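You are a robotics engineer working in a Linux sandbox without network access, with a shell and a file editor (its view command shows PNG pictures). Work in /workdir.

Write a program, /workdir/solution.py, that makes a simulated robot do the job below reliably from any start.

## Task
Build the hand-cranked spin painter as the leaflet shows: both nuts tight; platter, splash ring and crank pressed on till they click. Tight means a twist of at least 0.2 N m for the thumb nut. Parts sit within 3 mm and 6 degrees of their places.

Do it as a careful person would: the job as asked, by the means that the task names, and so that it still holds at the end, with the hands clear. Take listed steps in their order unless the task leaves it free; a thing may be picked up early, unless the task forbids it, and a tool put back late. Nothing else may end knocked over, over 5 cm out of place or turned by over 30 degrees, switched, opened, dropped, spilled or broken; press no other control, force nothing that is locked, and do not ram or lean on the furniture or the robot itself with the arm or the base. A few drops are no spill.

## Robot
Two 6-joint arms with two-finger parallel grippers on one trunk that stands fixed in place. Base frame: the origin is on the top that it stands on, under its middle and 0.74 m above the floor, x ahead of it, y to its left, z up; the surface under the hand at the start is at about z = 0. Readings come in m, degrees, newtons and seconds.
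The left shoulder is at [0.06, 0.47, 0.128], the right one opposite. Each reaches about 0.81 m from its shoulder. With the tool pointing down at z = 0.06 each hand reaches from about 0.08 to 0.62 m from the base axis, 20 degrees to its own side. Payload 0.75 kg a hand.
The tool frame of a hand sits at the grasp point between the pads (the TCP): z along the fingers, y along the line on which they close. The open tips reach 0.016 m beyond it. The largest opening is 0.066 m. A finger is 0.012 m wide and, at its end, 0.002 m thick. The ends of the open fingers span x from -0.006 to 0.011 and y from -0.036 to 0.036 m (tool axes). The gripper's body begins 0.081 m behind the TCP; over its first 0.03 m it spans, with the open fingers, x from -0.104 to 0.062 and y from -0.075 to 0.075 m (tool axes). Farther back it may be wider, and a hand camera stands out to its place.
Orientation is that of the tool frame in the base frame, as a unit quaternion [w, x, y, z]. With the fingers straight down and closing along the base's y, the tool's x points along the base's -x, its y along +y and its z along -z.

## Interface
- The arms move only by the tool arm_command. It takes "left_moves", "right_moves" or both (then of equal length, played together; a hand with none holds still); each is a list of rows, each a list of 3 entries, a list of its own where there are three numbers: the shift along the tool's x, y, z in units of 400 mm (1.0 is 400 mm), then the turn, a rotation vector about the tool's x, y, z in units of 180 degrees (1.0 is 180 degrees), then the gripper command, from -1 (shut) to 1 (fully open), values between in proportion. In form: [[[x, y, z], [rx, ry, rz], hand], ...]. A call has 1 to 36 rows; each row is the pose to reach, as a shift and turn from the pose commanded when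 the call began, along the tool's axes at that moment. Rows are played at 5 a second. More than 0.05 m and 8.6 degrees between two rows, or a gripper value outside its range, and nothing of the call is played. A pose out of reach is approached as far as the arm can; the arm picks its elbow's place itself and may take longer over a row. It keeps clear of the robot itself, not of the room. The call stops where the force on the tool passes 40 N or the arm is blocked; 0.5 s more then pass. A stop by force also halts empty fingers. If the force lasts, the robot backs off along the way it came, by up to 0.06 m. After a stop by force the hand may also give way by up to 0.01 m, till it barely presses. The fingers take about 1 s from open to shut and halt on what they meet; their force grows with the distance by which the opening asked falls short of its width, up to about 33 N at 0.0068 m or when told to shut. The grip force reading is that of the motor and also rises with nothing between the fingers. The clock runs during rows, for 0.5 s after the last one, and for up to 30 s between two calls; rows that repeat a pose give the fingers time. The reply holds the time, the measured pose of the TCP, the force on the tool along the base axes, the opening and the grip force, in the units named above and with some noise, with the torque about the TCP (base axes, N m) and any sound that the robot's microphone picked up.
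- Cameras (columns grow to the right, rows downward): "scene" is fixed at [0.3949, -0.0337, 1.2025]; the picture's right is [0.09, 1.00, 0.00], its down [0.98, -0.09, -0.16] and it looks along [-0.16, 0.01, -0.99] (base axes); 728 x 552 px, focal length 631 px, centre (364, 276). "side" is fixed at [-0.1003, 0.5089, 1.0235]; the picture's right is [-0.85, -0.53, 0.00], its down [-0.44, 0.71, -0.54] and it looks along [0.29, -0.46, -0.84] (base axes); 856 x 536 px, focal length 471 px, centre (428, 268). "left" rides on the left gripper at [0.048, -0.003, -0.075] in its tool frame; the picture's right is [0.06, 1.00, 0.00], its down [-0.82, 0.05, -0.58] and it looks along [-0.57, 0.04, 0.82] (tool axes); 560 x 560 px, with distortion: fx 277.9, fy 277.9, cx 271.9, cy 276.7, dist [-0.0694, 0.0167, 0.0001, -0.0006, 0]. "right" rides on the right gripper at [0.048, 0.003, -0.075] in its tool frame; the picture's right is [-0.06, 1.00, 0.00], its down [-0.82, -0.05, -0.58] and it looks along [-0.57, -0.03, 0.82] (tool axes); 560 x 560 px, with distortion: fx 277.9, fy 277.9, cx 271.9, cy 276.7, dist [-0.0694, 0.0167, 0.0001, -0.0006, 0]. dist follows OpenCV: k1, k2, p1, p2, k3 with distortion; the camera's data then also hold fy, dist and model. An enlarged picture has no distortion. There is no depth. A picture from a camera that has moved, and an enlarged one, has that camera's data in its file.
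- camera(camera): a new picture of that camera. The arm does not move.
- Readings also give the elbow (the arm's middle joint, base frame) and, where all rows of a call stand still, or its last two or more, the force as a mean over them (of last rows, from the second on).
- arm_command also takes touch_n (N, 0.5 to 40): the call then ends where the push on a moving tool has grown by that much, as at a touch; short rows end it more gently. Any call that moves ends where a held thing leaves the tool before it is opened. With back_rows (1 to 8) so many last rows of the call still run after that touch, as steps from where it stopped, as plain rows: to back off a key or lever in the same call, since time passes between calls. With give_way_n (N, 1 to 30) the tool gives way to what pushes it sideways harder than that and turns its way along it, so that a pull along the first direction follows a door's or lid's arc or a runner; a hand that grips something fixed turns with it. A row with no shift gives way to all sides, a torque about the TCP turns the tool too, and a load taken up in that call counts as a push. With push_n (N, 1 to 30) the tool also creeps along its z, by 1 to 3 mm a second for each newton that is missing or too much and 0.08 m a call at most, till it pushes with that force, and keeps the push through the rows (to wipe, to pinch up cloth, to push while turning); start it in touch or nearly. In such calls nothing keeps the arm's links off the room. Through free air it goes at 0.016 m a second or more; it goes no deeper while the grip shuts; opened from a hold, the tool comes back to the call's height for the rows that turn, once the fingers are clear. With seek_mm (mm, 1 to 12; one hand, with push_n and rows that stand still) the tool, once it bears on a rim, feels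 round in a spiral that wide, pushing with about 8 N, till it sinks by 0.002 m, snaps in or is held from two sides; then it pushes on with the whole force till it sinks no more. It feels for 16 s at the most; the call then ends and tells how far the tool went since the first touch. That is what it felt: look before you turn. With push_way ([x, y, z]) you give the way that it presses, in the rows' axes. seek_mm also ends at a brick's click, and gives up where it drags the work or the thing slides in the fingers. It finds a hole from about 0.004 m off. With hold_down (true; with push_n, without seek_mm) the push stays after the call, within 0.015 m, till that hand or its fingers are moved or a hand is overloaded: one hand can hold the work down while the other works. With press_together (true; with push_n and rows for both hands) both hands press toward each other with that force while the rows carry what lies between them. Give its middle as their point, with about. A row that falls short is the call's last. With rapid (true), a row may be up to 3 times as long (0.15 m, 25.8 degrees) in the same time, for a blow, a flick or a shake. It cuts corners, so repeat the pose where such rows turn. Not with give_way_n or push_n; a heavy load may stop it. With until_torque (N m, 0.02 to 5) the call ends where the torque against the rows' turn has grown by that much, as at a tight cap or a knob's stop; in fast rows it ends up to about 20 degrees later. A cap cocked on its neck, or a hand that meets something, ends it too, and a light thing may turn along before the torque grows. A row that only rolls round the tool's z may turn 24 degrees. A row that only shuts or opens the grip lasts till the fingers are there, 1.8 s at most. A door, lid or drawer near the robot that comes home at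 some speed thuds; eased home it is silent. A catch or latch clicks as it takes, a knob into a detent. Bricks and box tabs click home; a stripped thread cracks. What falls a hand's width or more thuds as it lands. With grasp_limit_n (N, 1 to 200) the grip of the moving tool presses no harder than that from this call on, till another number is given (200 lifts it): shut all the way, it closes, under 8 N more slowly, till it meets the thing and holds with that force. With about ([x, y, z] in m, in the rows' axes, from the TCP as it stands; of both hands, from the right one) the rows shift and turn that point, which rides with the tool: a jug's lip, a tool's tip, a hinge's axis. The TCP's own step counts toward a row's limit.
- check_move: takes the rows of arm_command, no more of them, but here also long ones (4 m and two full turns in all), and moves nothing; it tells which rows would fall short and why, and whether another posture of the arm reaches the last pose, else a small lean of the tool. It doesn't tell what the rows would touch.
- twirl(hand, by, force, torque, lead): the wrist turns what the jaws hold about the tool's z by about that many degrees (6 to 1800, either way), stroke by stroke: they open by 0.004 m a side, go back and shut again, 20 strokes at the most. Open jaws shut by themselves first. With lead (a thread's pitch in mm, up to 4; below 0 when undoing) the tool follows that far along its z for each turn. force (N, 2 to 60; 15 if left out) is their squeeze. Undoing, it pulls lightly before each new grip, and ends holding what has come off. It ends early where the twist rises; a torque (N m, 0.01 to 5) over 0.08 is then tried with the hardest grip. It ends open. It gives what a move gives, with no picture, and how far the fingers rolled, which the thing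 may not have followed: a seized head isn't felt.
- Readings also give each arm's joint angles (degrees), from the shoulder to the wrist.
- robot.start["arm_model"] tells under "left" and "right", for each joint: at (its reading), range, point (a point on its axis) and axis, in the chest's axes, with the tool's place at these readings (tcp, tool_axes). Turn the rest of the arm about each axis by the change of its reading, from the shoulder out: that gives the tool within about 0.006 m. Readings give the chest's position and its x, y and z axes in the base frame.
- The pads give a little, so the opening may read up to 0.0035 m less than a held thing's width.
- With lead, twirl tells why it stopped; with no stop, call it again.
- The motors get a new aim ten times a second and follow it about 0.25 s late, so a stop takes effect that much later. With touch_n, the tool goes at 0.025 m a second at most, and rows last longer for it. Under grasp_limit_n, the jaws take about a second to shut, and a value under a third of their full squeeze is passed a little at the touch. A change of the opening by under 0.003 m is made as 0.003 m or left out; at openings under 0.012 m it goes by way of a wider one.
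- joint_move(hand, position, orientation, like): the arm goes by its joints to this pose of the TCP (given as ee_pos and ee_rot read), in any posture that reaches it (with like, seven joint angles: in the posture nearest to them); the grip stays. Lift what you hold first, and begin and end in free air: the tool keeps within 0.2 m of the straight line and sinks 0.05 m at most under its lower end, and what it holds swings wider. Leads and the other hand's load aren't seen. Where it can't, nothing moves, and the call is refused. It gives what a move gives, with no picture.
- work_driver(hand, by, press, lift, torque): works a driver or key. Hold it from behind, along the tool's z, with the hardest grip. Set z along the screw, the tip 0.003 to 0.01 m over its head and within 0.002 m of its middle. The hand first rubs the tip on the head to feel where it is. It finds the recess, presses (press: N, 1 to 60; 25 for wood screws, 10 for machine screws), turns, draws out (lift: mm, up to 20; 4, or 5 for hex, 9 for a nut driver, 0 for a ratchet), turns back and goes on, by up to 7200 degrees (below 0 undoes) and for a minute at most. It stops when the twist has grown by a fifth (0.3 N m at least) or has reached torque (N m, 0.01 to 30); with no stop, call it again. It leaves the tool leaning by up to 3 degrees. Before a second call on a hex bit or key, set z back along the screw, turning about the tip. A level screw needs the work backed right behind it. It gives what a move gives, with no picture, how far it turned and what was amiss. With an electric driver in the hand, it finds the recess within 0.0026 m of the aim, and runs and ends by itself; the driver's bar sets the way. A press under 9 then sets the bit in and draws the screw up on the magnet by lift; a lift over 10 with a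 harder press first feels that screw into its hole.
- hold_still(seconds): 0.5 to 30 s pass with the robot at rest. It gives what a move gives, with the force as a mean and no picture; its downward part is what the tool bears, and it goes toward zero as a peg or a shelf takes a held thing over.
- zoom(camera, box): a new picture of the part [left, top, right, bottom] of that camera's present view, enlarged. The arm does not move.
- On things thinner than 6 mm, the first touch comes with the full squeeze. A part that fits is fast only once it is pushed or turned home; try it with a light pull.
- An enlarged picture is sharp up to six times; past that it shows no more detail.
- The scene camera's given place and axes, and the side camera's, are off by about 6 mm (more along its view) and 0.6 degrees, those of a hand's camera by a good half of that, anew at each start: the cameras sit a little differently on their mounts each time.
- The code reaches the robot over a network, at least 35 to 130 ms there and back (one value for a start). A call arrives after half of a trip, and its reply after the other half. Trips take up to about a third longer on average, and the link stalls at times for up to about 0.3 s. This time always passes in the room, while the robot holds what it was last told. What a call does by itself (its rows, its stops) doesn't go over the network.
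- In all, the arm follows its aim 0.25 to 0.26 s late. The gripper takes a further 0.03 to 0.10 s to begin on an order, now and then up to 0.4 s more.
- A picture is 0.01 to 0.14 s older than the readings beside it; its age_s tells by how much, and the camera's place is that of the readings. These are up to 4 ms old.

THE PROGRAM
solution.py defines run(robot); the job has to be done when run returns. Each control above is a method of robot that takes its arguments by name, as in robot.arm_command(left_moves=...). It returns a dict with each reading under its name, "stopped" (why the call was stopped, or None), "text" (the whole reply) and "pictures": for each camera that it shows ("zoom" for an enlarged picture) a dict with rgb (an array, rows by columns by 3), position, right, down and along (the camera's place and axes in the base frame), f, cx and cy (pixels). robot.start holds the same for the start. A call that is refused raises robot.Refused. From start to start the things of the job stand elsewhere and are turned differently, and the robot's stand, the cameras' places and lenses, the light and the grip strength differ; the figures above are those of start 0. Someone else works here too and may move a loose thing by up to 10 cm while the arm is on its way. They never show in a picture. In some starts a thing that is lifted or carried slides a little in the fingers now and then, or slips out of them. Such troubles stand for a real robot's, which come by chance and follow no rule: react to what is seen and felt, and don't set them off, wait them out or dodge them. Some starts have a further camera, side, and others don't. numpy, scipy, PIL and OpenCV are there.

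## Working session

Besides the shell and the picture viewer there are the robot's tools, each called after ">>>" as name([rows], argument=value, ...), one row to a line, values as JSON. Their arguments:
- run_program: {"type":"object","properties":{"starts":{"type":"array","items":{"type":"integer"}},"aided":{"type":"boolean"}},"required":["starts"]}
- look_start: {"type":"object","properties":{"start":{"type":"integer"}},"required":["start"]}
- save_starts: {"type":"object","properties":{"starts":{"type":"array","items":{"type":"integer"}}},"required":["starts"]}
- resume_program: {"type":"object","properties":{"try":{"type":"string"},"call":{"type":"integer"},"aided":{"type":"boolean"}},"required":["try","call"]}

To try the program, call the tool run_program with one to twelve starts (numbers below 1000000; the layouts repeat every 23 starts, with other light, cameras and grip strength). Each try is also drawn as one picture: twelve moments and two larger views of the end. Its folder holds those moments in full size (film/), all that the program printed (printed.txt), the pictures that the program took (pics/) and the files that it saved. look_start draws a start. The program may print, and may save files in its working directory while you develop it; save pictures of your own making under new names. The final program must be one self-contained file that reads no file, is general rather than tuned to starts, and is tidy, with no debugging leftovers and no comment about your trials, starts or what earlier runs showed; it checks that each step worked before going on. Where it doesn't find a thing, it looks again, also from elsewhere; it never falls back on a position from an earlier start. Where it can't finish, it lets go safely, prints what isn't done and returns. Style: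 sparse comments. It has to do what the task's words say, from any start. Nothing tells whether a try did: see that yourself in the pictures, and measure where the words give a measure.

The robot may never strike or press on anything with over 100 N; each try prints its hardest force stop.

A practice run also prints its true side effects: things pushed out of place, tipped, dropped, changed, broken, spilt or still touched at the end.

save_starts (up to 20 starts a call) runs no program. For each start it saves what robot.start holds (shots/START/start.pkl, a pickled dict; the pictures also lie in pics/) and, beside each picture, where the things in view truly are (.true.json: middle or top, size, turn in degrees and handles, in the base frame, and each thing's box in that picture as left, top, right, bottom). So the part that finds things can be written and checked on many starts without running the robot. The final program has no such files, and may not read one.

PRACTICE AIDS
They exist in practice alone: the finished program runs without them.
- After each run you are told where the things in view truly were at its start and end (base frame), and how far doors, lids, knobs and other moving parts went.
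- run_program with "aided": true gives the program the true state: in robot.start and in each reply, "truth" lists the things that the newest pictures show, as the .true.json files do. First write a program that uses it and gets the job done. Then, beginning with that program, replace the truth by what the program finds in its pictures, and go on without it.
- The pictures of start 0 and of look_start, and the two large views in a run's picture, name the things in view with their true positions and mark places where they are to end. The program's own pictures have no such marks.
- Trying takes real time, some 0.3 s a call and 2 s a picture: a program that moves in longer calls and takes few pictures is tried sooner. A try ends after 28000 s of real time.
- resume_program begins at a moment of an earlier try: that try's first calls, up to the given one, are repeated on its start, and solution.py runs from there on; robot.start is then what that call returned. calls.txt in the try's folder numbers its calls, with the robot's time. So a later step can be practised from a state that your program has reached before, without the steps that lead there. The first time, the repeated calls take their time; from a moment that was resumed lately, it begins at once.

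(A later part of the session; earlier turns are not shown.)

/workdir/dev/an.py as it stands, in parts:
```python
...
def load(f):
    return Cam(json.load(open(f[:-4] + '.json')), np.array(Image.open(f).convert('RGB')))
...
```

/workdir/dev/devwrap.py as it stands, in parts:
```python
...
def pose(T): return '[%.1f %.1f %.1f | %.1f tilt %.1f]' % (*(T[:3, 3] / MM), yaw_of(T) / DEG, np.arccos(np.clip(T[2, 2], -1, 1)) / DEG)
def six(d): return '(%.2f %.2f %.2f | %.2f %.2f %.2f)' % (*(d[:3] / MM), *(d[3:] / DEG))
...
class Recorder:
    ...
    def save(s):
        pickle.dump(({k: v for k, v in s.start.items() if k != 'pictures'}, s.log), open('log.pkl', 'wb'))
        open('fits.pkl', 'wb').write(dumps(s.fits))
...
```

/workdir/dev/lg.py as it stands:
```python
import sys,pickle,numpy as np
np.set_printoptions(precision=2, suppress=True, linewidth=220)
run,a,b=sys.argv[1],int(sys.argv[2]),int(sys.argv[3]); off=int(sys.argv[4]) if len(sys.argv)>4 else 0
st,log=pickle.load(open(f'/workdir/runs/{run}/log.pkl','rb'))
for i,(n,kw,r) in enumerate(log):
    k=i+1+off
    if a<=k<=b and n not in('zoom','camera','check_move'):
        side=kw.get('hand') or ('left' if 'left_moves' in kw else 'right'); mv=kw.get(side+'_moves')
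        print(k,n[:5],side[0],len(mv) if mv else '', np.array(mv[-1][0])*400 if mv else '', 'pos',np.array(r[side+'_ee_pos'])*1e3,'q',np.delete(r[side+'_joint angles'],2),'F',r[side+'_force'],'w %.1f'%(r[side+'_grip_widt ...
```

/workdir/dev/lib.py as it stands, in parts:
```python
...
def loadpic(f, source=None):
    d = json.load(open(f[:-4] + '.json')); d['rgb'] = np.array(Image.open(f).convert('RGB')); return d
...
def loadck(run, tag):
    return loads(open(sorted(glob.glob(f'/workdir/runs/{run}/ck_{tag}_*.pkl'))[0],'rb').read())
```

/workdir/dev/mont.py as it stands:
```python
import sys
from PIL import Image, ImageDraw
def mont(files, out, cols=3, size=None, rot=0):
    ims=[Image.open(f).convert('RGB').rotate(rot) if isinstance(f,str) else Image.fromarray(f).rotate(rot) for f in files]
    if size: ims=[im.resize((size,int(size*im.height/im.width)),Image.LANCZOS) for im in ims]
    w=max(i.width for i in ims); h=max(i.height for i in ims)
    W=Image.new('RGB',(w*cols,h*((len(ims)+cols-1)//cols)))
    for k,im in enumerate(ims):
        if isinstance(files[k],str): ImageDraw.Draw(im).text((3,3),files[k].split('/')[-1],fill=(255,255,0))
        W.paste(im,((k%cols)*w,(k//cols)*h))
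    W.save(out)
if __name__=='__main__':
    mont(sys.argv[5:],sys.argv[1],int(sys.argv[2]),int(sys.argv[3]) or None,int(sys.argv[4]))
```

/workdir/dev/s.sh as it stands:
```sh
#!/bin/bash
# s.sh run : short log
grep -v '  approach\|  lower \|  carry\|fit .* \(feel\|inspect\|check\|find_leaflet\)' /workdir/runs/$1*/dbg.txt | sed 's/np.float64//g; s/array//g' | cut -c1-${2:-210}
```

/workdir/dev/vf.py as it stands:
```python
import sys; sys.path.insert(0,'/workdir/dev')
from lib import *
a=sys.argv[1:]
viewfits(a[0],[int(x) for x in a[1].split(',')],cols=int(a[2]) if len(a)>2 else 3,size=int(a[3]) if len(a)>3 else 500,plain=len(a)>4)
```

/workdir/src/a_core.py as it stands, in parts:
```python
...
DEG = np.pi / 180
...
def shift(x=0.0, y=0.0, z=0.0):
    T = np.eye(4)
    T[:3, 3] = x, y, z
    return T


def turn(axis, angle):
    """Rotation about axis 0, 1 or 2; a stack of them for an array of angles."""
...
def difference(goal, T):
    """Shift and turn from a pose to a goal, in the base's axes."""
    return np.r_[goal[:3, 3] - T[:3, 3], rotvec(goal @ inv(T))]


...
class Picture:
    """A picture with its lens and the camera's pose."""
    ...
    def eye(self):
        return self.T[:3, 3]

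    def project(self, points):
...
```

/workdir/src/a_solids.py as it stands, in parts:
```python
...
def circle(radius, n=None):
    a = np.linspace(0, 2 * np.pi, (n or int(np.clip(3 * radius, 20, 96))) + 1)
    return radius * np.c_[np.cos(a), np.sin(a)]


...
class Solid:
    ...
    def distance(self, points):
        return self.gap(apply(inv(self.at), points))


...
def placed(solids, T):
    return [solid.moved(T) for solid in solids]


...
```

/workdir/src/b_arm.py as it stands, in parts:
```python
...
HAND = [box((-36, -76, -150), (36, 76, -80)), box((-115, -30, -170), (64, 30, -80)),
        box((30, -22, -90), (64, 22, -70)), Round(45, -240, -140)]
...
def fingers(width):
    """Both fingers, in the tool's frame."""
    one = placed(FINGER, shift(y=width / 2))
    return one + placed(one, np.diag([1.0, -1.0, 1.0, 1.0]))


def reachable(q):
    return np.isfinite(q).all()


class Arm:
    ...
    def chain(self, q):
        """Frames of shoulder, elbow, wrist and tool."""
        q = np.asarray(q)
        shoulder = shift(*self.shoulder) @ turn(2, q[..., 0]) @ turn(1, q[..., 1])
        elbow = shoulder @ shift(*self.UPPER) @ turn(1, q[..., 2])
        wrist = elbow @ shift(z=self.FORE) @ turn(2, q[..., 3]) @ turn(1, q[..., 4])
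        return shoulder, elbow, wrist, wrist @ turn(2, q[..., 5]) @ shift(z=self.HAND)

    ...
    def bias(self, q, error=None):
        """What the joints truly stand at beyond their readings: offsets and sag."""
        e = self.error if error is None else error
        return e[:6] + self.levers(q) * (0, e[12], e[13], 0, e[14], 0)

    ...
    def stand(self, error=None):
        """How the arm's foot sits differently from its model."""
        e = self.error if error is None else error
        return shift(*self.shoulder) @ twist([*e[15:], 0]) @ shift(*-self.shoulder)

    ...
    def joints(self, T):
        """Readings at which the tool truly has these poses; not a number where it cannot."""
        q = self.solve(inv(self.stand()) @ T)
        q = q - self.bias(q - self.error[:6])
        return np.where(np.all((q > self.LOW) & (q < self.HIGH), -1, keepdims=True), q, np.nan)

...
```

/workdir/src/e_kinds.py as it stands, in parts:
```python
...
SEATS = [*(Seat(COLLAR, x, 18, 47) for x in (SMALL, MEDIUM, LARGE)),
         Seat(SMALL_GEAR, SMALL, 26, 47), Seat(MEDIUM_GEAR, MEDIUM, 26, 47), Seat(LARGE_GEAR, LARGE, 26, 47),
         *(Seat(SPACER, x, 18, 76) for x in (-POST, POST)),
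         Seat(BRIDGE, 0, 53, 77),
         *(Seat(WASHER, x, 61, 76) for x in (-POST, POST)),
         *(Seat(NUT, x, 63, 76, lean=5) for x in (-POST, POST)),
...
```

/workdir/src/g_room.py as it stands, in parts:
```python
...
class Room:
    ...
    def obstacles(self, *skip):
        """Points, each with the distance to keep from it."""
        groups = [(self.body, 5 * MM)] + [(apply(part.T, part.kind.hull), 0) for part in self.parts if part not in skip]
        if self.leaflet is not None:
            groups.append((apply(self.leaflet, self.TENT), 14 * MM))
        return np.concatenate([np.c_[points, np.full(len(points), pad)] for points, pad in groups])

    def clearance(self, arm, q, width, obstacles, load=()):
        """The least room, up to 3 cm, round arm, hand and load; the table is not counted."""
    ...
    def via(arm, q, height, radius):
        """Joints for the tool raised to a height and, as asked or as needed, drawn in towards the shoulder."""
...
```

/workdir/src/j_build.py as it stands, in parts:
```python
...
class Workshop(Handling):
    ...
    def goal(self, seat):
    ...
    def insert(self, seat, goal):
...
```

```bash
cd /workdir; dev/s.sh 024_start5 200 | sed -n '/seat 8/,$p' | grep -v '      fit' | head -120
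```

```text
 395 ==== seat 8 bridge plate real 501 clock 473.7
 395 plan bridge plate [426.1 -80.3 12.0 | -90.0 tilt 0.0] direct right 0.0 0.0 0.0 [ 47.  43.  62.   2.  75. -43.] [ 58.  23.  88.   2.  69. -33.] 0.0
 399 inspect bridge plate [426.4 -80.3 12.0 | -90.0 tilt 0.0] 0.89
 407 grasp width 0.0475 0.048 32.9
 409 feel bridge plate (-0.14 0.28 0.94 | 0.10 -0.50 -0.03) 0.88 width 0.0475
 411 feel bridge plate (-0.17 -0.03 0.24 | -0.08 -0.09 -0.04) 0.86 width 0.0475
 418 entered 0.43668708347067986 (0.01 -0.06 19.44 | -0.86 0.38 0.20)
 420 lowered 5.4042121123475395 (-0.65 -0.32 6.90 | -0.08 -0.11 0.18)
 424 check bridge plate (-0.47 -0.40 8.47 | -0.08 -0.45 0.02) 0.87
 424 ==== seat 9 washer real 531 clock 502.7
 424 plan washer [495.9 -172.6 13.0 | 0.0 tilt 0.0] direct right 6.9 3.0 3.9 [37. 29. 90. -9. 43. 28.] [66. 34. 71. -1. 55.  6.] 0.5
 429 inspect washer [496.0 -172.6 13.0 | 0.0 tilt 0.0] 0.82
 434 grasp width 0.0216 0.024 9.7
 436 feel washer (-3.05 0.44 0.79 | 0.37 -0.43 -0.13) 0.84 width 0.0216
 438 feel washer (-0.09 -0.01 0.22 | -0.03 -0.10 0.01) 0.88 width 0.0216
 454 entered 0.22659959758655757 (-0.22 -0.29 10.23 | -0.28 0.02 0.63)
 455 lowered 4.628910207096077 (-0.22 -0.30 10.13 | -0.29 0.02 0.63)
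 459 check washer (-0.22 0.80 8.12 | 0.00 0.00 -0.00) 0.72
 459 ==== seat 10 washer real 579 clock 539.0
 459 plan washer [499.3 -224.5 13.0 | 0.0 tilt 0.0] direct right 5.5 2.4 3.1 [  33.   32.   83.   -9.   61. -112.] [ 51.   6. 114.  -9.  64. -66.] 0.4
 464 inspect washer [499.4 -224.4 13.0 | 0.0 tilt 0.0] 0.81
 470 grasp width 0.023 0.024 9.7
 472 feel washer (1.62 0.37 -0.23 | -0.15 -0.21 -0.03) 0.75 width 0.023
 474 feel washer (-0.02 0.00 -0.01 | -0.07 0.03 -0.01) 0.74 width 0.023
 488 entered 1.1920873681978694 (0.36 -0.16 11.19 | 0.18 -0.45 0.26)
 488 lowered 5.69208736819786 (0.36 -0.16 11.19 | 0.18 -0.45 0.26)
 492 check washer (0.39 0.12 0.19 | 0.00 0.00 0.00) 0.65
 492 ==== seat 11 thumb nut real 621 clock 572.5
 492 plan thumb nut [385.5 139.8 0.0 | 0.0 tilt 0.0] direct left 0.7 0.0 0.7 [-45.  30.  88.   1.  63.  -1.] [-60.  27.  80.   1.  75.  28.] 0.1
 498 inspect thumb nut [385.3 140.0 0.0 | 0.0 tilt 0.0] 0.46
 504 grasp width 0.0259 0.026000000000000002 17.4
 506 feel thumb nut (0.22 -1.97 0.21 | 0.23 0.05 0.00) 0.41 width 0.0259
 508 feel thumb nut (0.02 0.04 0.06 | -0.25 0.12 -0.00) 0.37 width 0.0259
 517 entered -0.18239961768935775 (0.35 0.57 7.82 | 0.10 -0.76 -0.40)
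 518    [twirl] fingers rolled: 386.0 | strokes: 7
 518 twirled [293.73  61.02  66.47] [-60.58  26.51  79.68   1.61  75.98 145.9 ] 0.0605 [-0.67 -0.02 -0.98] {'stopped': None, 'time': 665.9, 'fingers rolled': 386.0, 'strokes': 7, 'pictures': {}}
 519    [twirl] fingers rolled: 310.0 | strokes: 7
 519 twirled [292.44  58.09  60.39] [-61.14  26.57  80.81   2.19  73.92 152.8 ] 0.0581 [-0.7   1.77  0.17] {'stopped': None, 'time': 734.5, 'fingers rolled': 310.0, 'strokes': 7, 'pictures': {}}
 520    [twirl] fingers rolled: 88.0 | strokes: 4 | stopped: the arm has no room for the strokes
 520 twirled [292.47  58.67  56.06] [-61.06  26.45  81.88   2.11  72.57 151.8 ] 0.023 [ 0.5 -2.  -0.6] {'stopped': 'the arm has no room for the strokes', 'time': 778.6, 'fingers rolled': 88.0, 'stroke
 524 check thumb nut (-0.39 0.37 3.72 | 0.00 0.00 0.00) 0.51
 524 ==== seat 12 thumb nut real 998 clock 781.5
 524 plan thumb nut [488.5 -14.0 0.0 | 0.0 tilt 0.0] relay [80.0 -90.0 0.0 | -87.7 tilt 0.0] right 4.4 1.8 1.8 [47. 47. 57.  1. 55.  2.] [ 85.   6. 128.   7.  26. -11.] 0.7
 528 inspect thumb nut [488.5 -13.9 0.0 | 0.0 tilt 0.0] 0.57
 534 grasp width 0.0243 0.026000000000000002 19.6
 536 feel thumb nut (-0.85 2.25 0.01 | 0.01 -0.30 -0.00) 0.56 width 0.0243
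 538 feel thumb nut (-1.23 -0.05 2.17 | -0.12 -0.07 0.04) 0.43 width 0.0243
 545 plan thumb nut [79.0 -91.3 0.0 | 47.3 tilt 0.0] direct right 0.8 0.0 0.8 [ 87.  15. 111.   2.  53.  -6.] [ 44.   3. 115.   2.  62. -48.] 0.1
 550 inspect thumb nut [79.1 -91.0 0.0 | 47.3 tilt 0.0] 0.54
 559 grasp width 0.0243 0.026000000000000002 18.2
 561 feel thumb nut (0.11 1.97 1.10 | 1.59 -2.05 0.01) 0.45 width 0.0243
 563 feel thumb nut (-0.08 0.04 0.08 | -0.20 -0.23 -0.02) 0.52 width 0.0243
 578 entered -0.9702229927514017 (0.13 -0.47 7.03 | -0.37 0.21 -0.16)
 579    [twirl] fingers rolled: 920.0 | strokes: 6
 579 twirled [ 299.12 -230.91   66.05] [ 44.9    4.7  111.91   1.    67.51 154.8 ] 0.0583 [-2.56 -2.45 -0.81] {'stopped': None, 'time': 919.8, 'fingers rolled': 920.0, 'strokes': 6, 'pictures': {}}
 580    [twirl] fingers rolled: 626.0 | strokes: 5
 580 twirled [ 299.33 -230.06   56.8 ] [ 44.8    5.48 112.85   1.3   65.55 158.1 ] 0.0656 [-0.88 -0.88  0.37] {'stopped': None, 'time': 1002.6, 'fingers rolled': 626.0, 'strokes': 5, 'pictures': {}}
 581    [twirl] fingers rolled: 490.0 | strokes: 6
 581 twirled [ 300.   -230.43   56.84] [ 44.82   4.79 113.71   1.01  64.21 108.1 ] 0.0583 [-0.33 -0.51  0.12] {'stopped': None, 'time': 1066.8, 'fingers rolled': 490.0, 'strokes': 6, 'pictures': {}}
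 582    [twirl] fingers rolled: 138.0 | strokes: 2 | stopped: the grip shut on nothing
 582 twirled [ 293.91 -233.24   55.18] [ 45.2   4.5 114.5   1.2  64.5  10.7] 0.0 [-1.13  0.35  1.33] {'stopped': 'the grip shut on nothing', 'time': 1147.5, 'fingers rolled': 138.0, 'strokes': 2, 'pic
 586 check thumb nut (-0.97 0.58 4.76 | 0.00 0.00 -0.00) 0.20
 586 ==== seat 13 splash tub real 1707 clock 1150.9
 586 plan splash tub [275.1 210.7 0.0 | 0.0 tilt 0.0] direct left 0.5 0.0 0.5 [-50.  10. 120.   1.  51.  -6.] [-63.  45.  47.   1.  88. -64.] 0.0
 593 inspect splash tub [275.1 210.5 0.0 | 0.0 tilt 0.0] 0.79
 602 grasp width 0.0302 0.0314 33.1
 604 feel splash tub (0.36 0.21 -0.11 | -0.01 -0.72 -0.00) 0.75 width 0.0302
 605    [arm_command] stopped in row 13 (left hand): the held thing left the tool; the commanded pose is now the measured one
 605 Traceback (most recent call last):
  File "solution.py", line 1664, in run
    ws.fit(SEATS[k])
    ~~~~~~^^^^^^^^^^
  File "solution.py", line 1580, in fit
    goal = self.carry(self.goal(seat), plan.place.tool, seat.depth + HOVER)
  File "solution.py", line 1424, in carry
    self.go(arm, arm.joints(shift(z=rise) @ goal @ inv(self.hold)), load=placed(kind.solids, self.hold))
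    ~~~~~~~^^^^^^^^^^^^^^^^^^^^^^^^^^^^^^^^^^^^^^^^^^^^^^^^^^^^^^^^^^^^^^^^^^^^^^^^^^^^^^^^^^^^^^^^^^^^^
  File "solution.py", line 1185, in go
    raise Failed("the arm did not get where it was sent")
<run_path>.Failed: the arm did not get where it was sent
```

View /workdir/runs/024_start5/film.png

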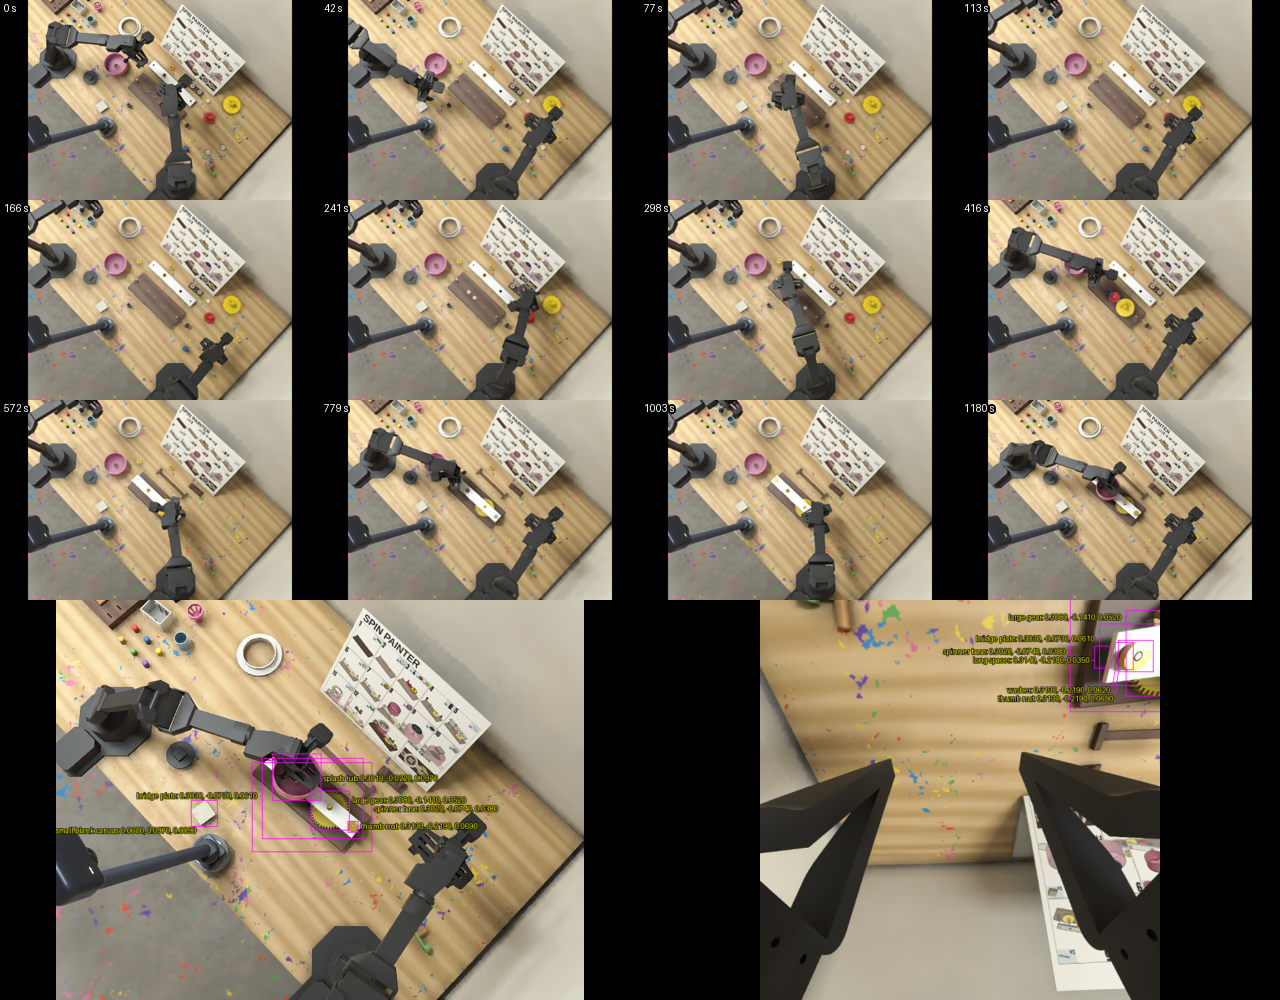

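```bash
cd /workdir; grep -n '' runs/024_start5/dbg.txt | sed -n '/seat 13/,/Traceback/p' | cut -c1-200; python dev/lg.py 024_start5 600 606; python - <<'E'
import pickle
st,log=pickle.load(open('/workdir/runs/024_start5/log.pkl','rb'))
for i in (517,519,578,580,604): print(log[i][2]['text'][:1500]); print('--')
E
```

```text
535: 586 ==== seat 13 splash tub real 1707 clock 1150.9
536: 586 plan splash tub [275.1 210.7 0.0 | 0.0 tilt 0.0] direct left 0.5 0.0 0.5 [-50.  10. 120.   1.  51.  -6.] [-63.  45.  47.   1.  88. -64.] 0.0
537: 590       fit 96 track pic 171 (-3.48 5.00 0.00 | 0.00 0.00 1.94) 0.19
538: 591       fit 97 sight pic 172 (-0.43 -1.31 0.00 | 0.00 0.00 0.00) 0.19
539: 593       fit 98 inspect pic 173 (-0.07 -0.10 0.00 | 0.00 0.00 0.00) 0.79
540: 593 inspect splash tub [275.1 210.5 0.0 | 0.0 tilt 0.0] 0.79
541: 594    approach [-0.41  0.59 49.89] [0.4 0.3 1.3]
542: 595    approach [-0.45  0.04 29.46] [0.6 0.6 1.9]
543: 596    approach [-0.57  0.09 17.53] [ 0.7 -0.4  1.8]
544: 597    approach [ 0.19 -1.02 11.15] [ 1.7 -0.7  2.1]
545: 598    approach [-0.63  0.28  6.97] [ 0.  -0.7  1.5]
546: 599    approach [-0.31 -0.31  3.78] [ 0.3 -1.3  2.6]
547: 600    approach [-0.3  -0.02  1.45] [ 0.4 -0.7  2.1]
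548: 601    approach [0.33 0.15 0.05] [-0.2 -1.3  2.4]
549: 602 grasp width 0.0302 0.0314 33.1
550: 604       fit 99 feel pic 174 (-0.10 0.40 0.12 | -0.50 -0.51 -0.00) 0.75
551: 604 feel splash tub (0.36 0.21 -0.11 | -0.01 -0.72 -0.00) 0.75 width 0.0302
552: 604    carry (30.43 -236.08 29.35 | -0.57 -1.02 45.11)
553: 605    [arm_command] stopped in row 13 (left hand): the held thing left the tool; the commanded pose is now the measured one
554: 605 Traceback (most recent call last):
600 arm_c l 1 [-0.02  0.4   2.21] pos [277.4 212.7  22.5] q [ 50.4   9.8 119.9  -1.2  51.5   6.2] F [0.4, -0.7, 2.1] w 42.9 
601 arm_c l 1 [-0.21  0.2   1.45] pos [278.  212.9  21.1] q [ 50.3  10.  119.9  -1.2  51.2   6.2] F [-0.2, -1.3, 2.4] w 42.9 
602 arm_c l 3 [-0.  0.  0.] pos [277.8 213.3  20.6] q [ 50.3  10.  120.   -1.3  51.1   6.2] F [-1.4, -0.9, 5.2] w 30.2 
603 arm_c l 13 [  0.24   1.52 -72.55] pos [275.8 217.2  83.2] q [ 50.2   3.5 114.6  -1.2  64.9   5.9] F [-0.3, -0.7, -4.7] w 30.2 
605 arm_c l 13 [-181.74 -146.69  -33.76] pos [305.1 -17.  115.2] q [63.5 43.7 44.2 -0.6 93.6 63.8] F [0.1, 1.3, -0.2] w 0.0 stopped in row 13 (left hand): the held thing left the tool; the commanded pose is now the measured one
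time: 665.9
left_ee_pos: [0.2945, 0.0653, 0.0867]
left_ee_rot: [-0.023, 0.972, -0.232, -0.003]
left_force: [-0.2, -0.4, -0.6]
left_mean force: [-0.67, -0.02, -0.98]
left_ft_torque: [0.05, -0.03, 0.05]
left_grip_width: 0.0605
left_grasp_force: 0.1
left_joint angles: [60.6, 26.5, 0.0, 79.7, -1.6, 76.0, -145.9]
left_elbow: [0.152, 0.3071, 0.3701]
right_ee_pos: [0.3579, -0.4114, 0.2432]
right_ee_rot: [0.002, 0.003, 1.0, 0.014]
right_force: [0.4, 0.4, -0.7]
right_mean force: [0.25, -0.12, -0.12]
right_ft_torque: [0.0, 0.01, 0.01]
right_grip_width: 0.0656
right_grasp_force: 0.1
right_joint angles: [10.1, -10.8, 0.0, 99.0, 1.5, 91.3, 10.4]
right_elbow: [0.0621, -0.4699, 0.4341]
chest position: [-0.0001, 0.0002, 0.128]
chest axes: [[1.0, 0.0, 0.0], [0.0, 1.0, 0.0], [0.0, 0.0, 1.0]]
fingers rolled: 386.0
strokes: 7
--
time: 778.6
left_ee_pos: [0.2929, 0.0633, 0.0762]
left_ee_rot: [-0.018, 0.958, -0.287, 0.006]
left_force: [0.5, -2.0, -0.6]
left_ft_torque: [-0.15, -0.01, 0.1]
left_grip_width: 0.023
left_grasp_force: 14.1
left_joint angles: [61.1, 26.4, 0.0, 81.9, -2.1, 72.6, -151.8]
left_elbow: [0.15, 0.3072, 0.3699]
right_ee_pos: [0.3578, -0.4114, 0.2434]
right_ee_rot: [0.002, 0.003, 1.0, 0.014]
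right_force: [0.8, -0.4, 0.2]
right_ft_torque: [0.02, 0.02, 0.0]
right_grip_width: 0.0656
right_grasp_force: 0.1
right_joint angles: [10.1, -10.8, 0.0, 99.0, 1.5, 91.3, 10.4]
right_elbow: [0.0621, -0.4699, 0.4341]
chest position: [-0.0001, 0.0002, 0.128]
chest axes: [[1.0, 0.0, 0.0], [0.0, 1.0, 0.0], [0.0, 0.0, 1.0]]
fingers rolled: 88.0
strokes: 4
stopped: the arm has no room for the strokes
--
time: 919.8
left_ee_pos: [0.3555, 0.4168, 0.2403]
left_ee_rot: [-0.008, -0.007, 1.0, 0.009]
left_force: [-0.2, -0.5, -0.3]
left_mean force: [0.27, -0.12, 0.0]
left_ft_torque: [0.02, 0.01, -0.03]
left_grip_width: 0.0659
left_grasp_force: 0.2
left_joint angles: [10.8, -10.4, 0.0, 99.3, -0.9, 92.3, 11.6]
left_elbow: [0.0639, 0.469, 0.4341]
right_ee_pos: [0.297, -0.2293, 0.0886]
right_ee_rot: [-0.002, 0.821, 0.57, -0.037]
right_force: [-2.7, -2.0, -1.1]
right_mean force: [-2.56, -2.45, -0.81]
right_ft_torque: [0.0, -0.04, 0.05]
right_grip_width: 0.0583
right_grasp_force: 0.0
right_joint angles: [44.9, 4.7, 0.0, 111.9, 1.0, 67.5, 154.8]
right_elbow: [0.1188, -0.4109, 0.4219]
chest position: [-0.0001, 0.0002, 0.128]
chest axes: [[1.0, 0.0, 0.0], [0.0, 1.0, 0.0], [0.0, 0.0, 1.0]]
fingers rolled: 920.0
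strokes: 6
--
time: 1066.8
left_ee_pos: [0.3555, 0.4168, 0.2404]
left_ee_rot: [-0.008, -0.008, 1.0, 0.009]
left_force: [0.3, 0.5, 0.0]
left_mean force: [-0.03, -0.06, -0.01]
left_ft_torque: [0.01, 0.02, -0.02]
left_grip_width: 0.0659
left_grasp_force: 0.0
left_joint angles: [10.8, -10.5, 0.0, 99.3, -0.9, 92.3, 11.6]
left_elbow: [0.0639, 0.469, 0.4341]
right_ee_pos: [0.2979, -0.2291, 0.0794]
right_ee_rot: [-0.013, 0.528, 0.849, -0.022]
right_force: [0.2, 0.2, 0.8]
right_mean force: [-0.33, -0.51, 0.12]
right_ft_torque: [0.0, 0.11, -0.01]
right_grip_width: 0.0583
right_grasp_force: 0.1
right_joint angles: [44.8, 4.8, 0.0, 113.7, 1.0, 64.2, 108.1]
right_elbow: [0.12, -0.41, 0.4218]
chest position: [-0.0001, 0.0002, 0.128]
chest axes: [[1.0, 0.0, 0.0], [0.0, 1.0, 0.0], [0.0, 0.0, 1.0]]
fingers rolled: 490.0
strokes: 6
--
time: 1179.8
left_ee_pos: [0.3051, -0.017, 0.1152]
left_ee_rot: [-0.001, -0.004, 1.0, 0.014]
left_force: [0.1, 1.3, -0.2]
left_mean force: [-4.41, 9.21, -2.63]
left_ft_torque: [-0.01, 0.0, -0.02]
left_grip_width: 0.0
left_grasp_force: 24.2
left_joint angles: [63.5, 43.7, 0.0, 44.2, -0.6, 93.6, 63.8]
left_elbow: [0.172, 0.2462, 0.3041]
right_ee_pos: [0.3579, -0.4118, 0.2417]
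right_ee_rot: [0.0, 0.0, 1.0, 0.013]
right_force: [-0.4, 0.0, 0.9]
right_mean force: [0.68, 0.3, -0.5]
right_ft_torque: [-0.09, 0.08, -0.05]
right_grip_width: 0.0659
right_grasp_force: 0.1
right_joint angles: [10.1, -10.7, 0.0, 99.3, 1.5, 91.2, 10.1]
right_elbow: [0.0628, -0.47, 0.4339]
left joints allow a turn about the tool's z of: [230.0, -110.0]
chest position: [-0.0001, 0.0002, 0.128]
chest axes: [[1.0, 0.0, 0.0], [0.0, 1.0, 0.0], [0.0, 0.0, 1.0]]
stopped in row 13 (left hand): the held thing left the tool; the commanded pose is now the measured one
--
```

```bash
cd /workdir; for s in 1 2 4; do echo "== $s"; dev/s.sh 024_start$s 190 | grep -v '^ *~\|^ *File\|\^\^\|      fit' | tail -22; done
```

```text
== 1
 482    [twirl] fingers rolled: 187.0 | strokes: 3 | stopped: the grip shut on nothing
 482 twirled [304.54 178.99  54.44] [-49.34  11.09 105.51  -2.12  65.01  46.2 ] 0.0367 [ 2.84 -2.66  3.42] {'stopped': 'the grip shut on nothing', 'time': 755.1, 'fingers rolled': 187.0, 'st
 486 check thumb nut (0.37 -0.20 4.23 | 0.00 0.00 -0.00) 0.49
 486 ==== seat 12 thumb nut real 897 clock 758.5
 486 plan thumb nut [481.0 82.4 0.0 | 0.0 tilt 0.0] relay [110.0 30.0 0.0 | -89.8 tilt 0.0] left 1.2 0.2 0.1 [-42.  51.  48.  -3.  80.  45.] [-83.  25.  96.  -3.  58. -71.] 0.6
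 489 inspect thumb nut [481.0 82.9 0.0 | 0.0 tilt 0.0] 0.45
 496 grasp width 0.0256 0.026000000000000002 18.9
 498 feel thumb nut (-0.70 -2.26 0.48 | -5.44 -0.52 0.04) 0.32 width 0.0256
 500 feel thumb nut (-0.70 -1.35 0.92 | 5.73 -0.71 0.07) 0.42 width 0.0256
 502 feel thumb nut (-0.06 0.01 0.21 | 0.03 0.08 0.00) 0.40 width 0.0256
 511 plan thumb nut [109.8 29.6 0.0 | 75.1 tilt 0.0] direct right 0.9 0.0 0.9 [84. 36. 77.  1. 67. 43.] [ 56.  20.  92.   1.  69. -29.] 0.1
 517 inspect thumb nut [108.7 30.1 0.0 | 75.1 tilt 0.0] 0.51
 525 grasp width 0.0245 0.026000000000000002 19.4
 527 feel thumb nut (-1.50 -2.38 1.03 | 0.06 -0.45 -0.00) 0.45 width 0.0245
 527 Traceback (most recent call last):
    ws.fit(SEATS[k])
    goal = self.carry(self.goal(seat), plan.place.tool, seat.depth + HOVER)
    self.go(arm, arm.joints(shift(z=rise) @ goal @ inv(self.hold)), load=placed(kind.solids, self.hold))
    reply = arm.travel(self.room.route(arm, goal, max(arm.width, width or 0), load), grip)
    raise Failed("there is no clear way for the arm")
<run_path>.Failed: there is no clear way for the arm

== 2
 157 thumb nut [216.7 271.3 0.0 | 0.0 tilt 0.0] 1.32
 157 washer [479.8 -56.1 13.0 | 0.0 tilt 0.0] 1.26
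 157 long spacer [308.2 -225.5 0.0 | 0.0 tilt 0.0] 1.26
 157 long spacer [521.7 -246.0 0.0 | 0.0 tilt 0.0] 1.26
 157 axle collar [236.3 -376.3 0.0 | 0.0 tilt 0.0] 1.24
 157 washer [468.4 -106.7 13.0 | 0.0 tilt 0.0] 1.19
 157 thumb nut [478.3 47.1 0.0 | 0.0 tilt 0.0] 1.16
 157 washer rest [473.4 -81.4 0.0 | 77.3 tilt 0.0] 0.78
 157 axle collar [511.4 -329.2 0.0 | 0.0 tilt 0.0] 1.05
 157 small gear [413.5 -431.5 0.0 | -0.4 tilt 0.0] 0.94
 157 axle collar [209.7 -303.8 0.0 | 0.0 tilt 0.0] 1.02
 157 crank [660.5 -251.6 12.0 | -11.6 tilt 90.0] 0.67
 157 platter [203.4 481.7 0.0 | -3.6 tilt 0.0] 0.44
 157 ==== seat 0 axle collar real 244 clock 213.1
 157 plan axle collar [511.4 -329.2 0.0 | 0.0 tilt 0.0] direct right 1.7 0.4 1.3 [17. 26. 94.  2. 52.  6.] [66. 51. 46.  2. 75.  8.] 0.1
 158    [arm_command] right hand out of reach, approached as far as the arm can: row 1 (row 1: the arm would meet the robot's body; short by 0.026 m and 0.0 degrees)
 158 Traceback (most recent call last):
    ws.fit(SEATS[k])
    self.go(plan.arm, plan.place.hover, plan.grip.opening)
    raise Failed("the arm did not get where it was sent")
<run_path>.Failed: the arm did not get where it was sent

== 4
 268 entered -0.253332299920854 (0.42 -0.16 15.75 | 0.13 -0.54 0.31)
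 270 lowered 0.37938042069172656 (0.43 -0.51 1.38 | 0.20 -0.66 0.39)
 274 check large gear (-0.28 -0.46 0.69 | 0.22 -0.07 0.22) 0.82
 274 ==== seat 6 long spacer real 371 clock 375.5
 274 plan long spacer [92.3 -123.0 0.0 | 0.0 tilt 0.0] direct left 1.0 0.6 0.4 [-87.  49.  50.   2.  73.   2.] [-56.   7. 117.   3.  48.   2.] 0.0
 280 inspect long spacer [91.9 -122.7 0.0 | 0.0 tilt 0.0] 0.72
 288 grasp width 0.02 0.022 19.2
 290 feel long spacer (0.86 -0.81 -0.41 | 0.06 -0.29 -0.01) 0.82 width 0.0198
 292 feel long spacer (0.03 0.13 0.05 | 0.43 0.06 -0.07) 0.47 width 0.0198
 307 entered -0.13833444906133363 (0.05 0.64 52.86 | 0.04 0.29 0.44)
 314 lowered 0.5941182595590663 (0.64 -0.06 1.59 | 0.24 -0.01 1.16)
 318 check long spacer (-0.62 0.84 0.46 | 0.00 0.00 -0.00) 0.69
 318 ==== seat 7 long spacer real 426 clock 425.6
 318 plan long spacer [658.9 -288.3 0.0 | 0.0 tilt 0.0] direct right 4.1 2.3 1.8 [ 14.  50.  49.  11.  64. -38.] [ 57.   7. 119.   2.  34.  -9.] 0.4
 322 Traceback (most recent call last):
    ws.fit(SEATS[k])
    self.take(plan)
    self.go(arm, plan.pick.hover, plan.grip.opening)
    reply = arm.travel(self.room.route(arm, goal, max(arm.width, width or 0), load), grip)
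    raise Failed("there is no clear way for the arm")
<run_path>.Failed: there is no clear way for the arm
```

```bash
cd /workdir; grep -n 'fit ' runs/024_start5/dbg.txt | sed -n '83,100p' | cut -c1-120; python dev/vf.py 024_start5 84,85,88,89,90,95 3 480 plain
```

```text
445: 506       fit 82 feel pic 157 (-1.54 -1.24 -0.20 | -0.13 0.20 0.01) 0.41
448: 508       fit 83 feel pic 158 (0.04 0.03 -0.06 | 0.13 -0.24 -0.00) 0.37
467: 523       fit 84 track pic 159 (-2.70 1.67 0.00 | 0.00 0.00 1.13) 0.66
468: 524       fit 85 check pic 160 (-0.39 0.37 3.72 | 0.00 0.00 0.00) 0.51
472: 528       fit 86 inspect pic 161 (-0.09 0.04 0.00 | 0.00 0.00 0.00) 0.57
480: 536       fit 87 feel pic 162 (-1.01 2.16 0.25 | 0.20 -0.22 0.00) 0.56
483: 538       fit 88 feel pic 163 (-0.04 1.88 -1.64 | 0.07 0.13 -0.00) 0.43
492: 547       fit 89 track pic 164 (0.45 0.63 0.00 | 0.00 0.00 0.01) 0.61
493: 548       fit 90 sight pic 165 (-0.12 0.32 0.00 | 0.00 0.00 -0.00) 0.67
494: 550       fit 91 inspect pic 166 (0.08 0.30 0.00 | 0.00 0.00 -0.00) 0.54
504: 561       fit 92 feel pic 167 (-1.97 -0.23 -1.08 | 2.12 -1.50 0.03) 0.45
507: 563       fit 93 feel pic 168 (-0.04 0.07 -0.08 | 0.22 0.21 0.00) 0.52
532: 585       fit 94 track pic 169 (12.85 2.75 0.00 | 0.00 0.00 -2.16) 0.31
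533: 586       fit 95 check pic 170 (-0.97 0.58 4.76 | 0.00 0.00 -0.00) 0.20
537: 590       fit 96 track pic 171 (-3.48 5.00 0.00 | 0.00 0.00 1.94) 0.19
538: 591       fit 97 sight pic 172 (-0.43 -1.31 0.00 | 0.00 0.00 0.00) 0.19
539: 593       fit 98 inspect pic 173 (-0.07 -0.10 0.00 | 0.00 0.00 0.00) 0.79
550: 604       fit 99 feel pic 174 (-0.10 0.40 0.12 | -0.50 -0.51 -0.00) 0.75
```

```bash
cd /workdir; python dev/vf.py 024_start5 81,82,85,86,87,93 3 480
```

```text
(no output)
```

View /workdir/v/f.png

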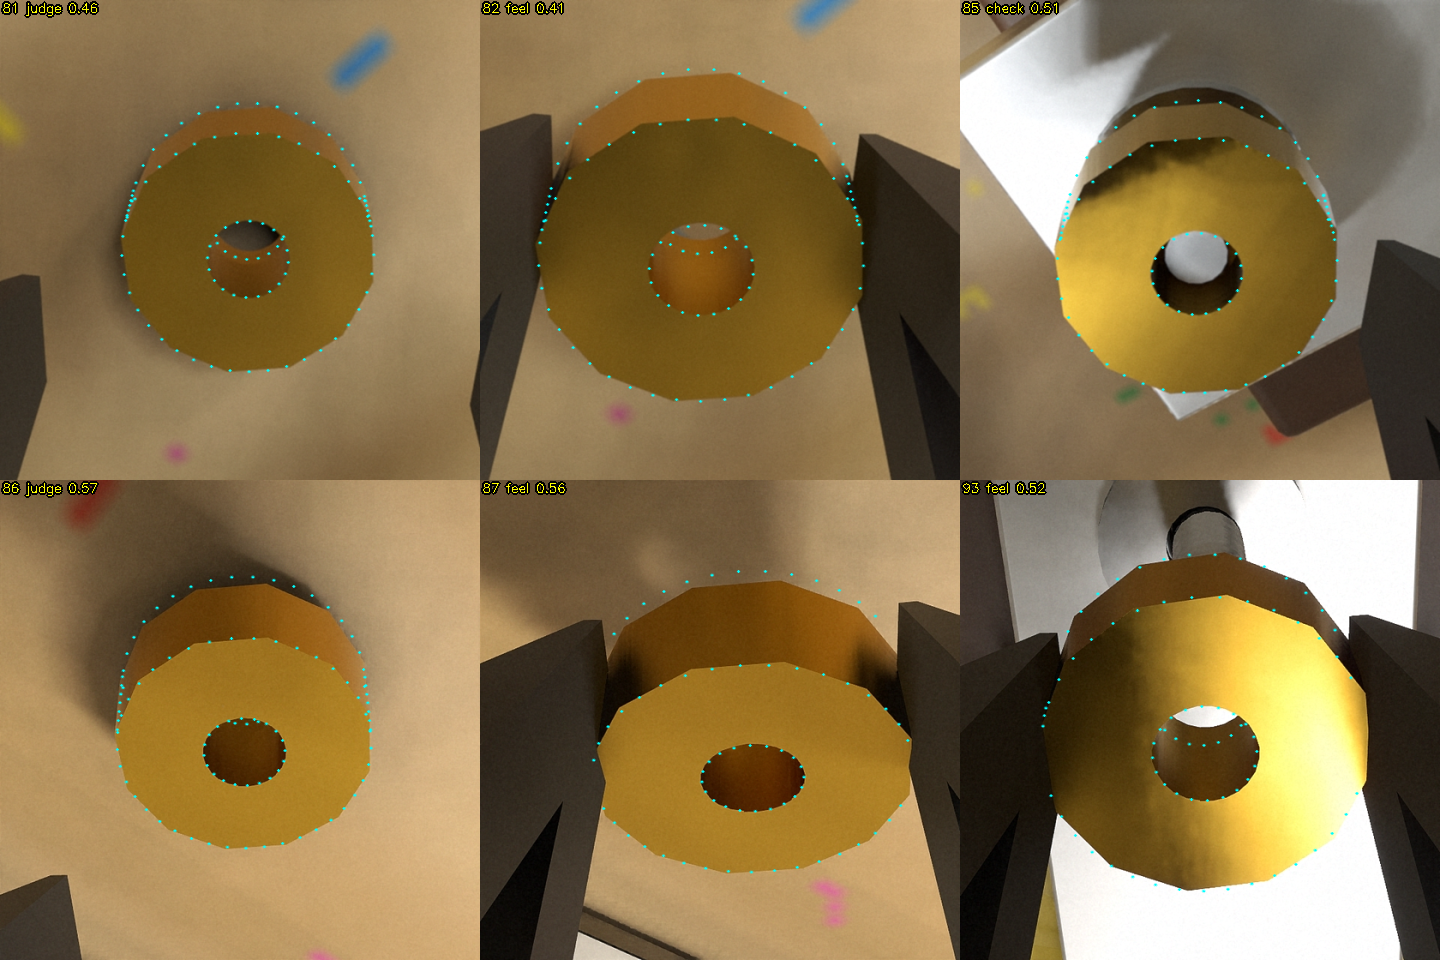

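```bash
cd /workdir; python dev/lg.py 024_start2 140 158 | cut -c1-200; cat > dev/r2.py <<'E'
import sys; sys.path.insert(0,'/workdir/dev')
from lib import *
import time
def detail(room, arm, q, width, obstacles, load=()):
    shoulder, elbow, _, tool = arm.stand() @ np.array(arm.chain(q + arm.bias(q)))
    hand = placed([*HAND, *fingers(width), *load], tool)
    g=[(s.distance(obstacles[:,:3])-obstacles[:,3]) for s in hand]
    k=int(np.argmin([x.min() for x in g])); return k, round(g[k].min()*1e3), (obstacles[g[k].argmin(),:3]*1e3).round(), round(room.clearance(arm,q,width,obstacles,load)*1e3)
for run,k in (('024_start4',7),('024_start1',12)):
    ws=loadck(run,'x'); arm=ws.active; room=ws.room; print(run,'leaflet',pose(room.leaflet),arm.side,arm.q/DEG,pose(arm.tool()))
    if ws.held:
        part=ws.held; goal=ws.goal(SEATS[k]); load=placed(part.kind.solids,ws.hold)
        qs=[arm.joints(shift(z=0.035)@goal@turn(2,a)@inv(ws.hold)) for a in np.arange(0,360,30)*DEG]; print(np.array(qs)/DEG); print(six(difference(ws.hold,np.eye(4))))
        q=qs[0]
    else:
        plan=ws.plan(SEATS[k]); q=plan.pick.hover; load=()
    obs=room.obstacles(); w=0.035
    print('ends',detail(room,arm,arm.q,w,obs,load),detail(room,arm,q,w,obs,load) if reachable(q) else None)
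    for h in (0.1,0.15,0.2,0.26):
        for r in (None,0.45,0.33):
            v=room.via(arm,q,h,r); print(h,r,pose(arm.tool(v)) if reachable(v) else None, detail(room,arm,v,w,obs,load) if reachable(v) else None)
E
python dev/r2.py
```

```text
140 arm_c r 1 [ 0. -0.  0.] pos [ 333.3 -415.7  206.7] q [  9.4   8.5  91.1   2.8 117.5   3.2] F [-4.2, -0.2, -2.2] w 66.0 
142 arm_c r 9 [-127.9     8.15  -94.37] pos [ 492.1 -389.2  205.7] q [  9.5  25.4  59.3   2.5 107.3   3. ] F [-7.8, -0.8, -2.4] w 66.0 
143 arm_c r 1 [-0. -0.  0.] pos [ 492.3 -389.2  205.7] q [  9.5  25.4  59.3   2.5 107.3   3. ] F [-7.3, -0.5, -2.5] w 66.0 
145 arm_c r 13 [218.68 145.96  44.28] pos [ 256.9 -270.5  205.9] q [ 44.    8.8  90.8   2.1 117.5   2.3] F [3.9, 3.9, 0.1] w 66.0 
146 arm_c r 1 [ 0. -0. -0.] pos [ 256.8 -270.6  206. ] q [ 44.1   8.8  90.8   2.1 117.5   2.3] F [4.9, 4.2, 0.7] w 66.0 
148 arm_c r 9 [-131.8     7.04  -95.97] pos [ 368.1 -158.1  206.5] q [ 44.2  24.9  59.9   2.6 107.    2.7] F [-5.7, -5.4, -2.0] w 66.0 
149 arm_c r 1 [0. 0. 0.] pos [ 368.2 -158.1  206.6] q [ 44.2  25.   59.9   2.6 107.    2.7] F [-4.5, -3.9, -2.5] w 66.0 
151 arm_c r 13 [219.45 143.58  45.1 ] pos [ 108.  -195.4  206.7] q [ 78.8   8.6  91.    1.9 117.7   2.3] F [1.4, 6.2, 0.1] w 66.0 
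152 arm_c r 1 [ 0. -0.  0.] pos [ 107.9 -195.5  206.7] q [ 78.8   8.6  91.    1.9 117.7   2.3] F [1.6, 4.7, 0.1] w 66.0 
154 arm_c r 9 [-131.84    5.52  -96.05] pos [135.4 -41.5 205.5] q [ 78.9  23.9  61.7   2.5 106.    2.6] F [-1.6, -7.0, -2.3] w 66.0 
155 arm_c r 1 [0. 0. 0.] pos [135.5 -41.4 205.6] q [ 78.9  23.9  61.7   2.5 106.    2.6] F [-2.0, -7.0, -2.7] w 66.0 
157 arm_c r 18 [ 96.28 243.59  22.66] pos [-102.  -119.1  273.4] q [113.8  14.9  62.3   2.1 114.7   2.3] F [3.2, -5.5, -4.2] w 66.0 
158 arm_c r 27 [  -8.72 -450.18  102.36] pos [-102.3 -118.6  273.5] q [113.8  15.   62.2   2.1 114.6   2.3] F [0.8, -2.0, -0.9] w 32.0 
024_start4 leaflet [524.6 8.9 0.0 | -0.3 tilt 0.0] right [ 57.17  -0.39 110.48   1.69  49.39  -8.6 ] [279.5 -131.8 136.8 | -118.6 tilt 159.9]
ends (6, 28, array([ 276., -131.,   76.]), 28) (1, 7, array([ 674., -202.,  260.]), 7)
0.1 None [657.3 -290.0 100.0 | -135.0 tilt 160.0] (1, -1, array([ 686., -202.,  247.]), -1)
0.1 0.45 [490.8 -340.1 100.0 | -135.0 tilt 160.0] (4, 44, array([ 500., -342.,   23.]), 30)
0.1 0.33 [376.0 -374.8 100.0 | -135.0 tilt 160.0] (4, 96, array([ 504., -347.,    9.]), 30)
0.15 None [657.3 -290.0 150.0 | -135.0 tilt 160.0] (1, 3, array([ 679., -202.,  260.]), 3)
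0.15 0.45 [490.8 -340.1 150.0 | -135.0 tilt 160.0] (1, 84, array([ 644., -202.,  208.]), 30)
0.15 0.33 [376.0 -374.8 150.0 | -135.0 tilt 160.0] (4, 111, array([ 500., -342.,   23.]), 30)
0.2 None [638.1 -295.7 200.0 | -135.0 tilt 160.0] (1, 41, array([ 674., -202.,  260.]), 30)
0.2 0.45 [490.8 -340.1 200.0 | -135.0 tilt 160.0] (1, 98, array([ 666., -202.,  247.]), 30)
0.2 0.33 [376.0 -374.8 200.0 | -135.0 tilt 160.0] (4, 154, array([ 500., -342.,   23.]), 30)
0.26 None [609.4 -304.4 260.0 | -135.0 tilt 160.0] (6, 57, array([ 621., -202.,  169.]), 30)
0.26 0.45 [490.8 -340.1 260.0 | -135.0 tilt 160.0] (1, 144, array([ 674., -202.,  260.]), 30)
0.26 0.33 [376.0 -374.8 260.0 | -135.0 tilt 160.0] (6, 180, array([ 336., -148.,   16.]), 30)
024_start1 leaflet [538.5 19.5 0.0 | 0.4 tilt 0.0] right [84.01 35.27 75.39  1.   70.77 43.6 ] [109.3 27.3 36.2 | -135.0 tilt 179.0]
[[    nan     nan     nan     nan     nan     nan]
 [  56.4    17.43   87.88    0.74   74.58  150.91]
 [  56.37   17.33   88.03    0.96   74.36  120.82]
 [  56.3    17.26   88.12    1.24   74.29   90.68]
 [  56.22   17.26   88.13    1.51   74.39   60.52]
 [  56.15   17.31   88.05    1.68   74.64   30.41]
 [  56.1    17.4    87.91    1.72   74.95    0.36]
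 [  56.1    17.52   87.74    1.61   75.26  -29.62]
 [  56.13   17.62   87.59    1.38   75.48  -59.52]
 [  56.2    17.68   87.49    1.1    75.55  -89.39]
 [  56.28   17.69   87.49    0.84   75.45 -119.24]
 [  56.35   17.64   87.56    0.67   75.2  -149.12]]
(-0.57 -0.92 20.39 | -46.57 -173.77 -0.81)
ends (1, 8, array([ 25.,   4., 104.]), 8) None
0.1 None None None
0.1 0.45 None None
0.1 0.33 None None
0.15 None None None
0.15 0.45 None None
0.15 0.33 None None
0.2 None None None
0.2 0.45 None None
0.2 0.33 None None
0.26 None None None
0.26 0.45 None None
0.26 0.33 None None
```

```bash
cd /workdir; ls runs/024_start2/film | tail -5; python - <<'E'
import sys; sys.path.insert(0,'/workdir/dev')
from lib import *
fs=sorted(glob.glob('/workdir/runs/024_start2/film/*.png'))
a=np.array(Image.open(fs[-1]).convert('RGB')); b=np.array(Image.open('/workdir/start0/pics/000_side.png').convert('RGB'))
h=max(a.shape[0],b.shape[0]); o=np.zeros((h,a.shape[1]+b.shape[1],3),np.uint8); o[:a.shape[0],:a.shape[1]]=a; o[:b.shape[0],a.shape[1]:]=b
Image.fromarray(o).save('/workdir/v/a.png'); print(fs[-1])
E
```

```text
07_131s.png
08_150s.png
09_168s.png
10_188s.png
11_215s.png
/workdir/runs/024_start2/film/11_215s.png
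```

View /workdir/v/a.png

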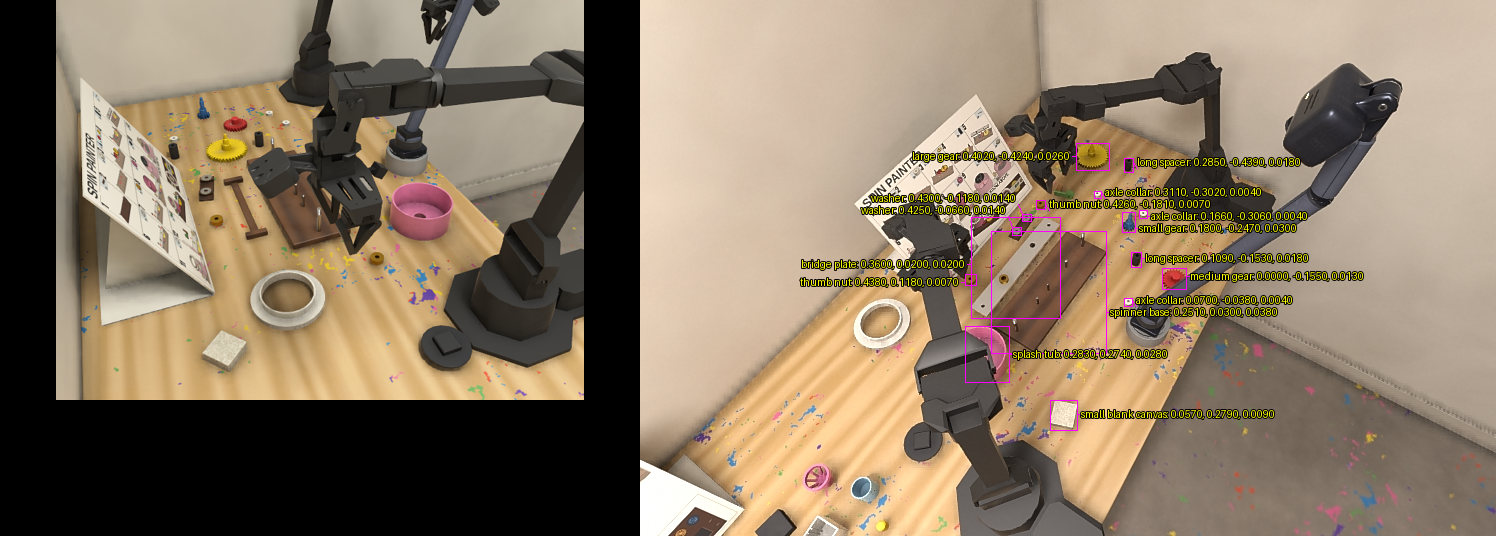

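```bash
cd /workdir; python - <<'E'
import sys; sys.path.insert(0,'/workdir/dev')
from lib import *
ims=[]
for c in ('scene','side'):
    p=Picture(loadpic(f'/workdir/start0/pics/000_{c}.png'),c); im=p.rgb.copy()
    for ang,col in ((0,(0,255,255)),(20,(0,255,0)),(30,(255,0,0))):
        for s in np.arange(0,0.7,0.05):
            u=p.project(np.array([-s*np.sin(ang*DEG),0,0.1+s*np.cos(ang*DEG)])); cv2.circle(im,tuple(u.astype(int)),2,col,-1)
    ims.append(cv2.copyMakeBorder(im,0,552-im.shape[0],0,0,0))
Image.fromarray(np.hstack(ims)).save('/workdir/v/a.png')
E
```

```text
(no output)
```

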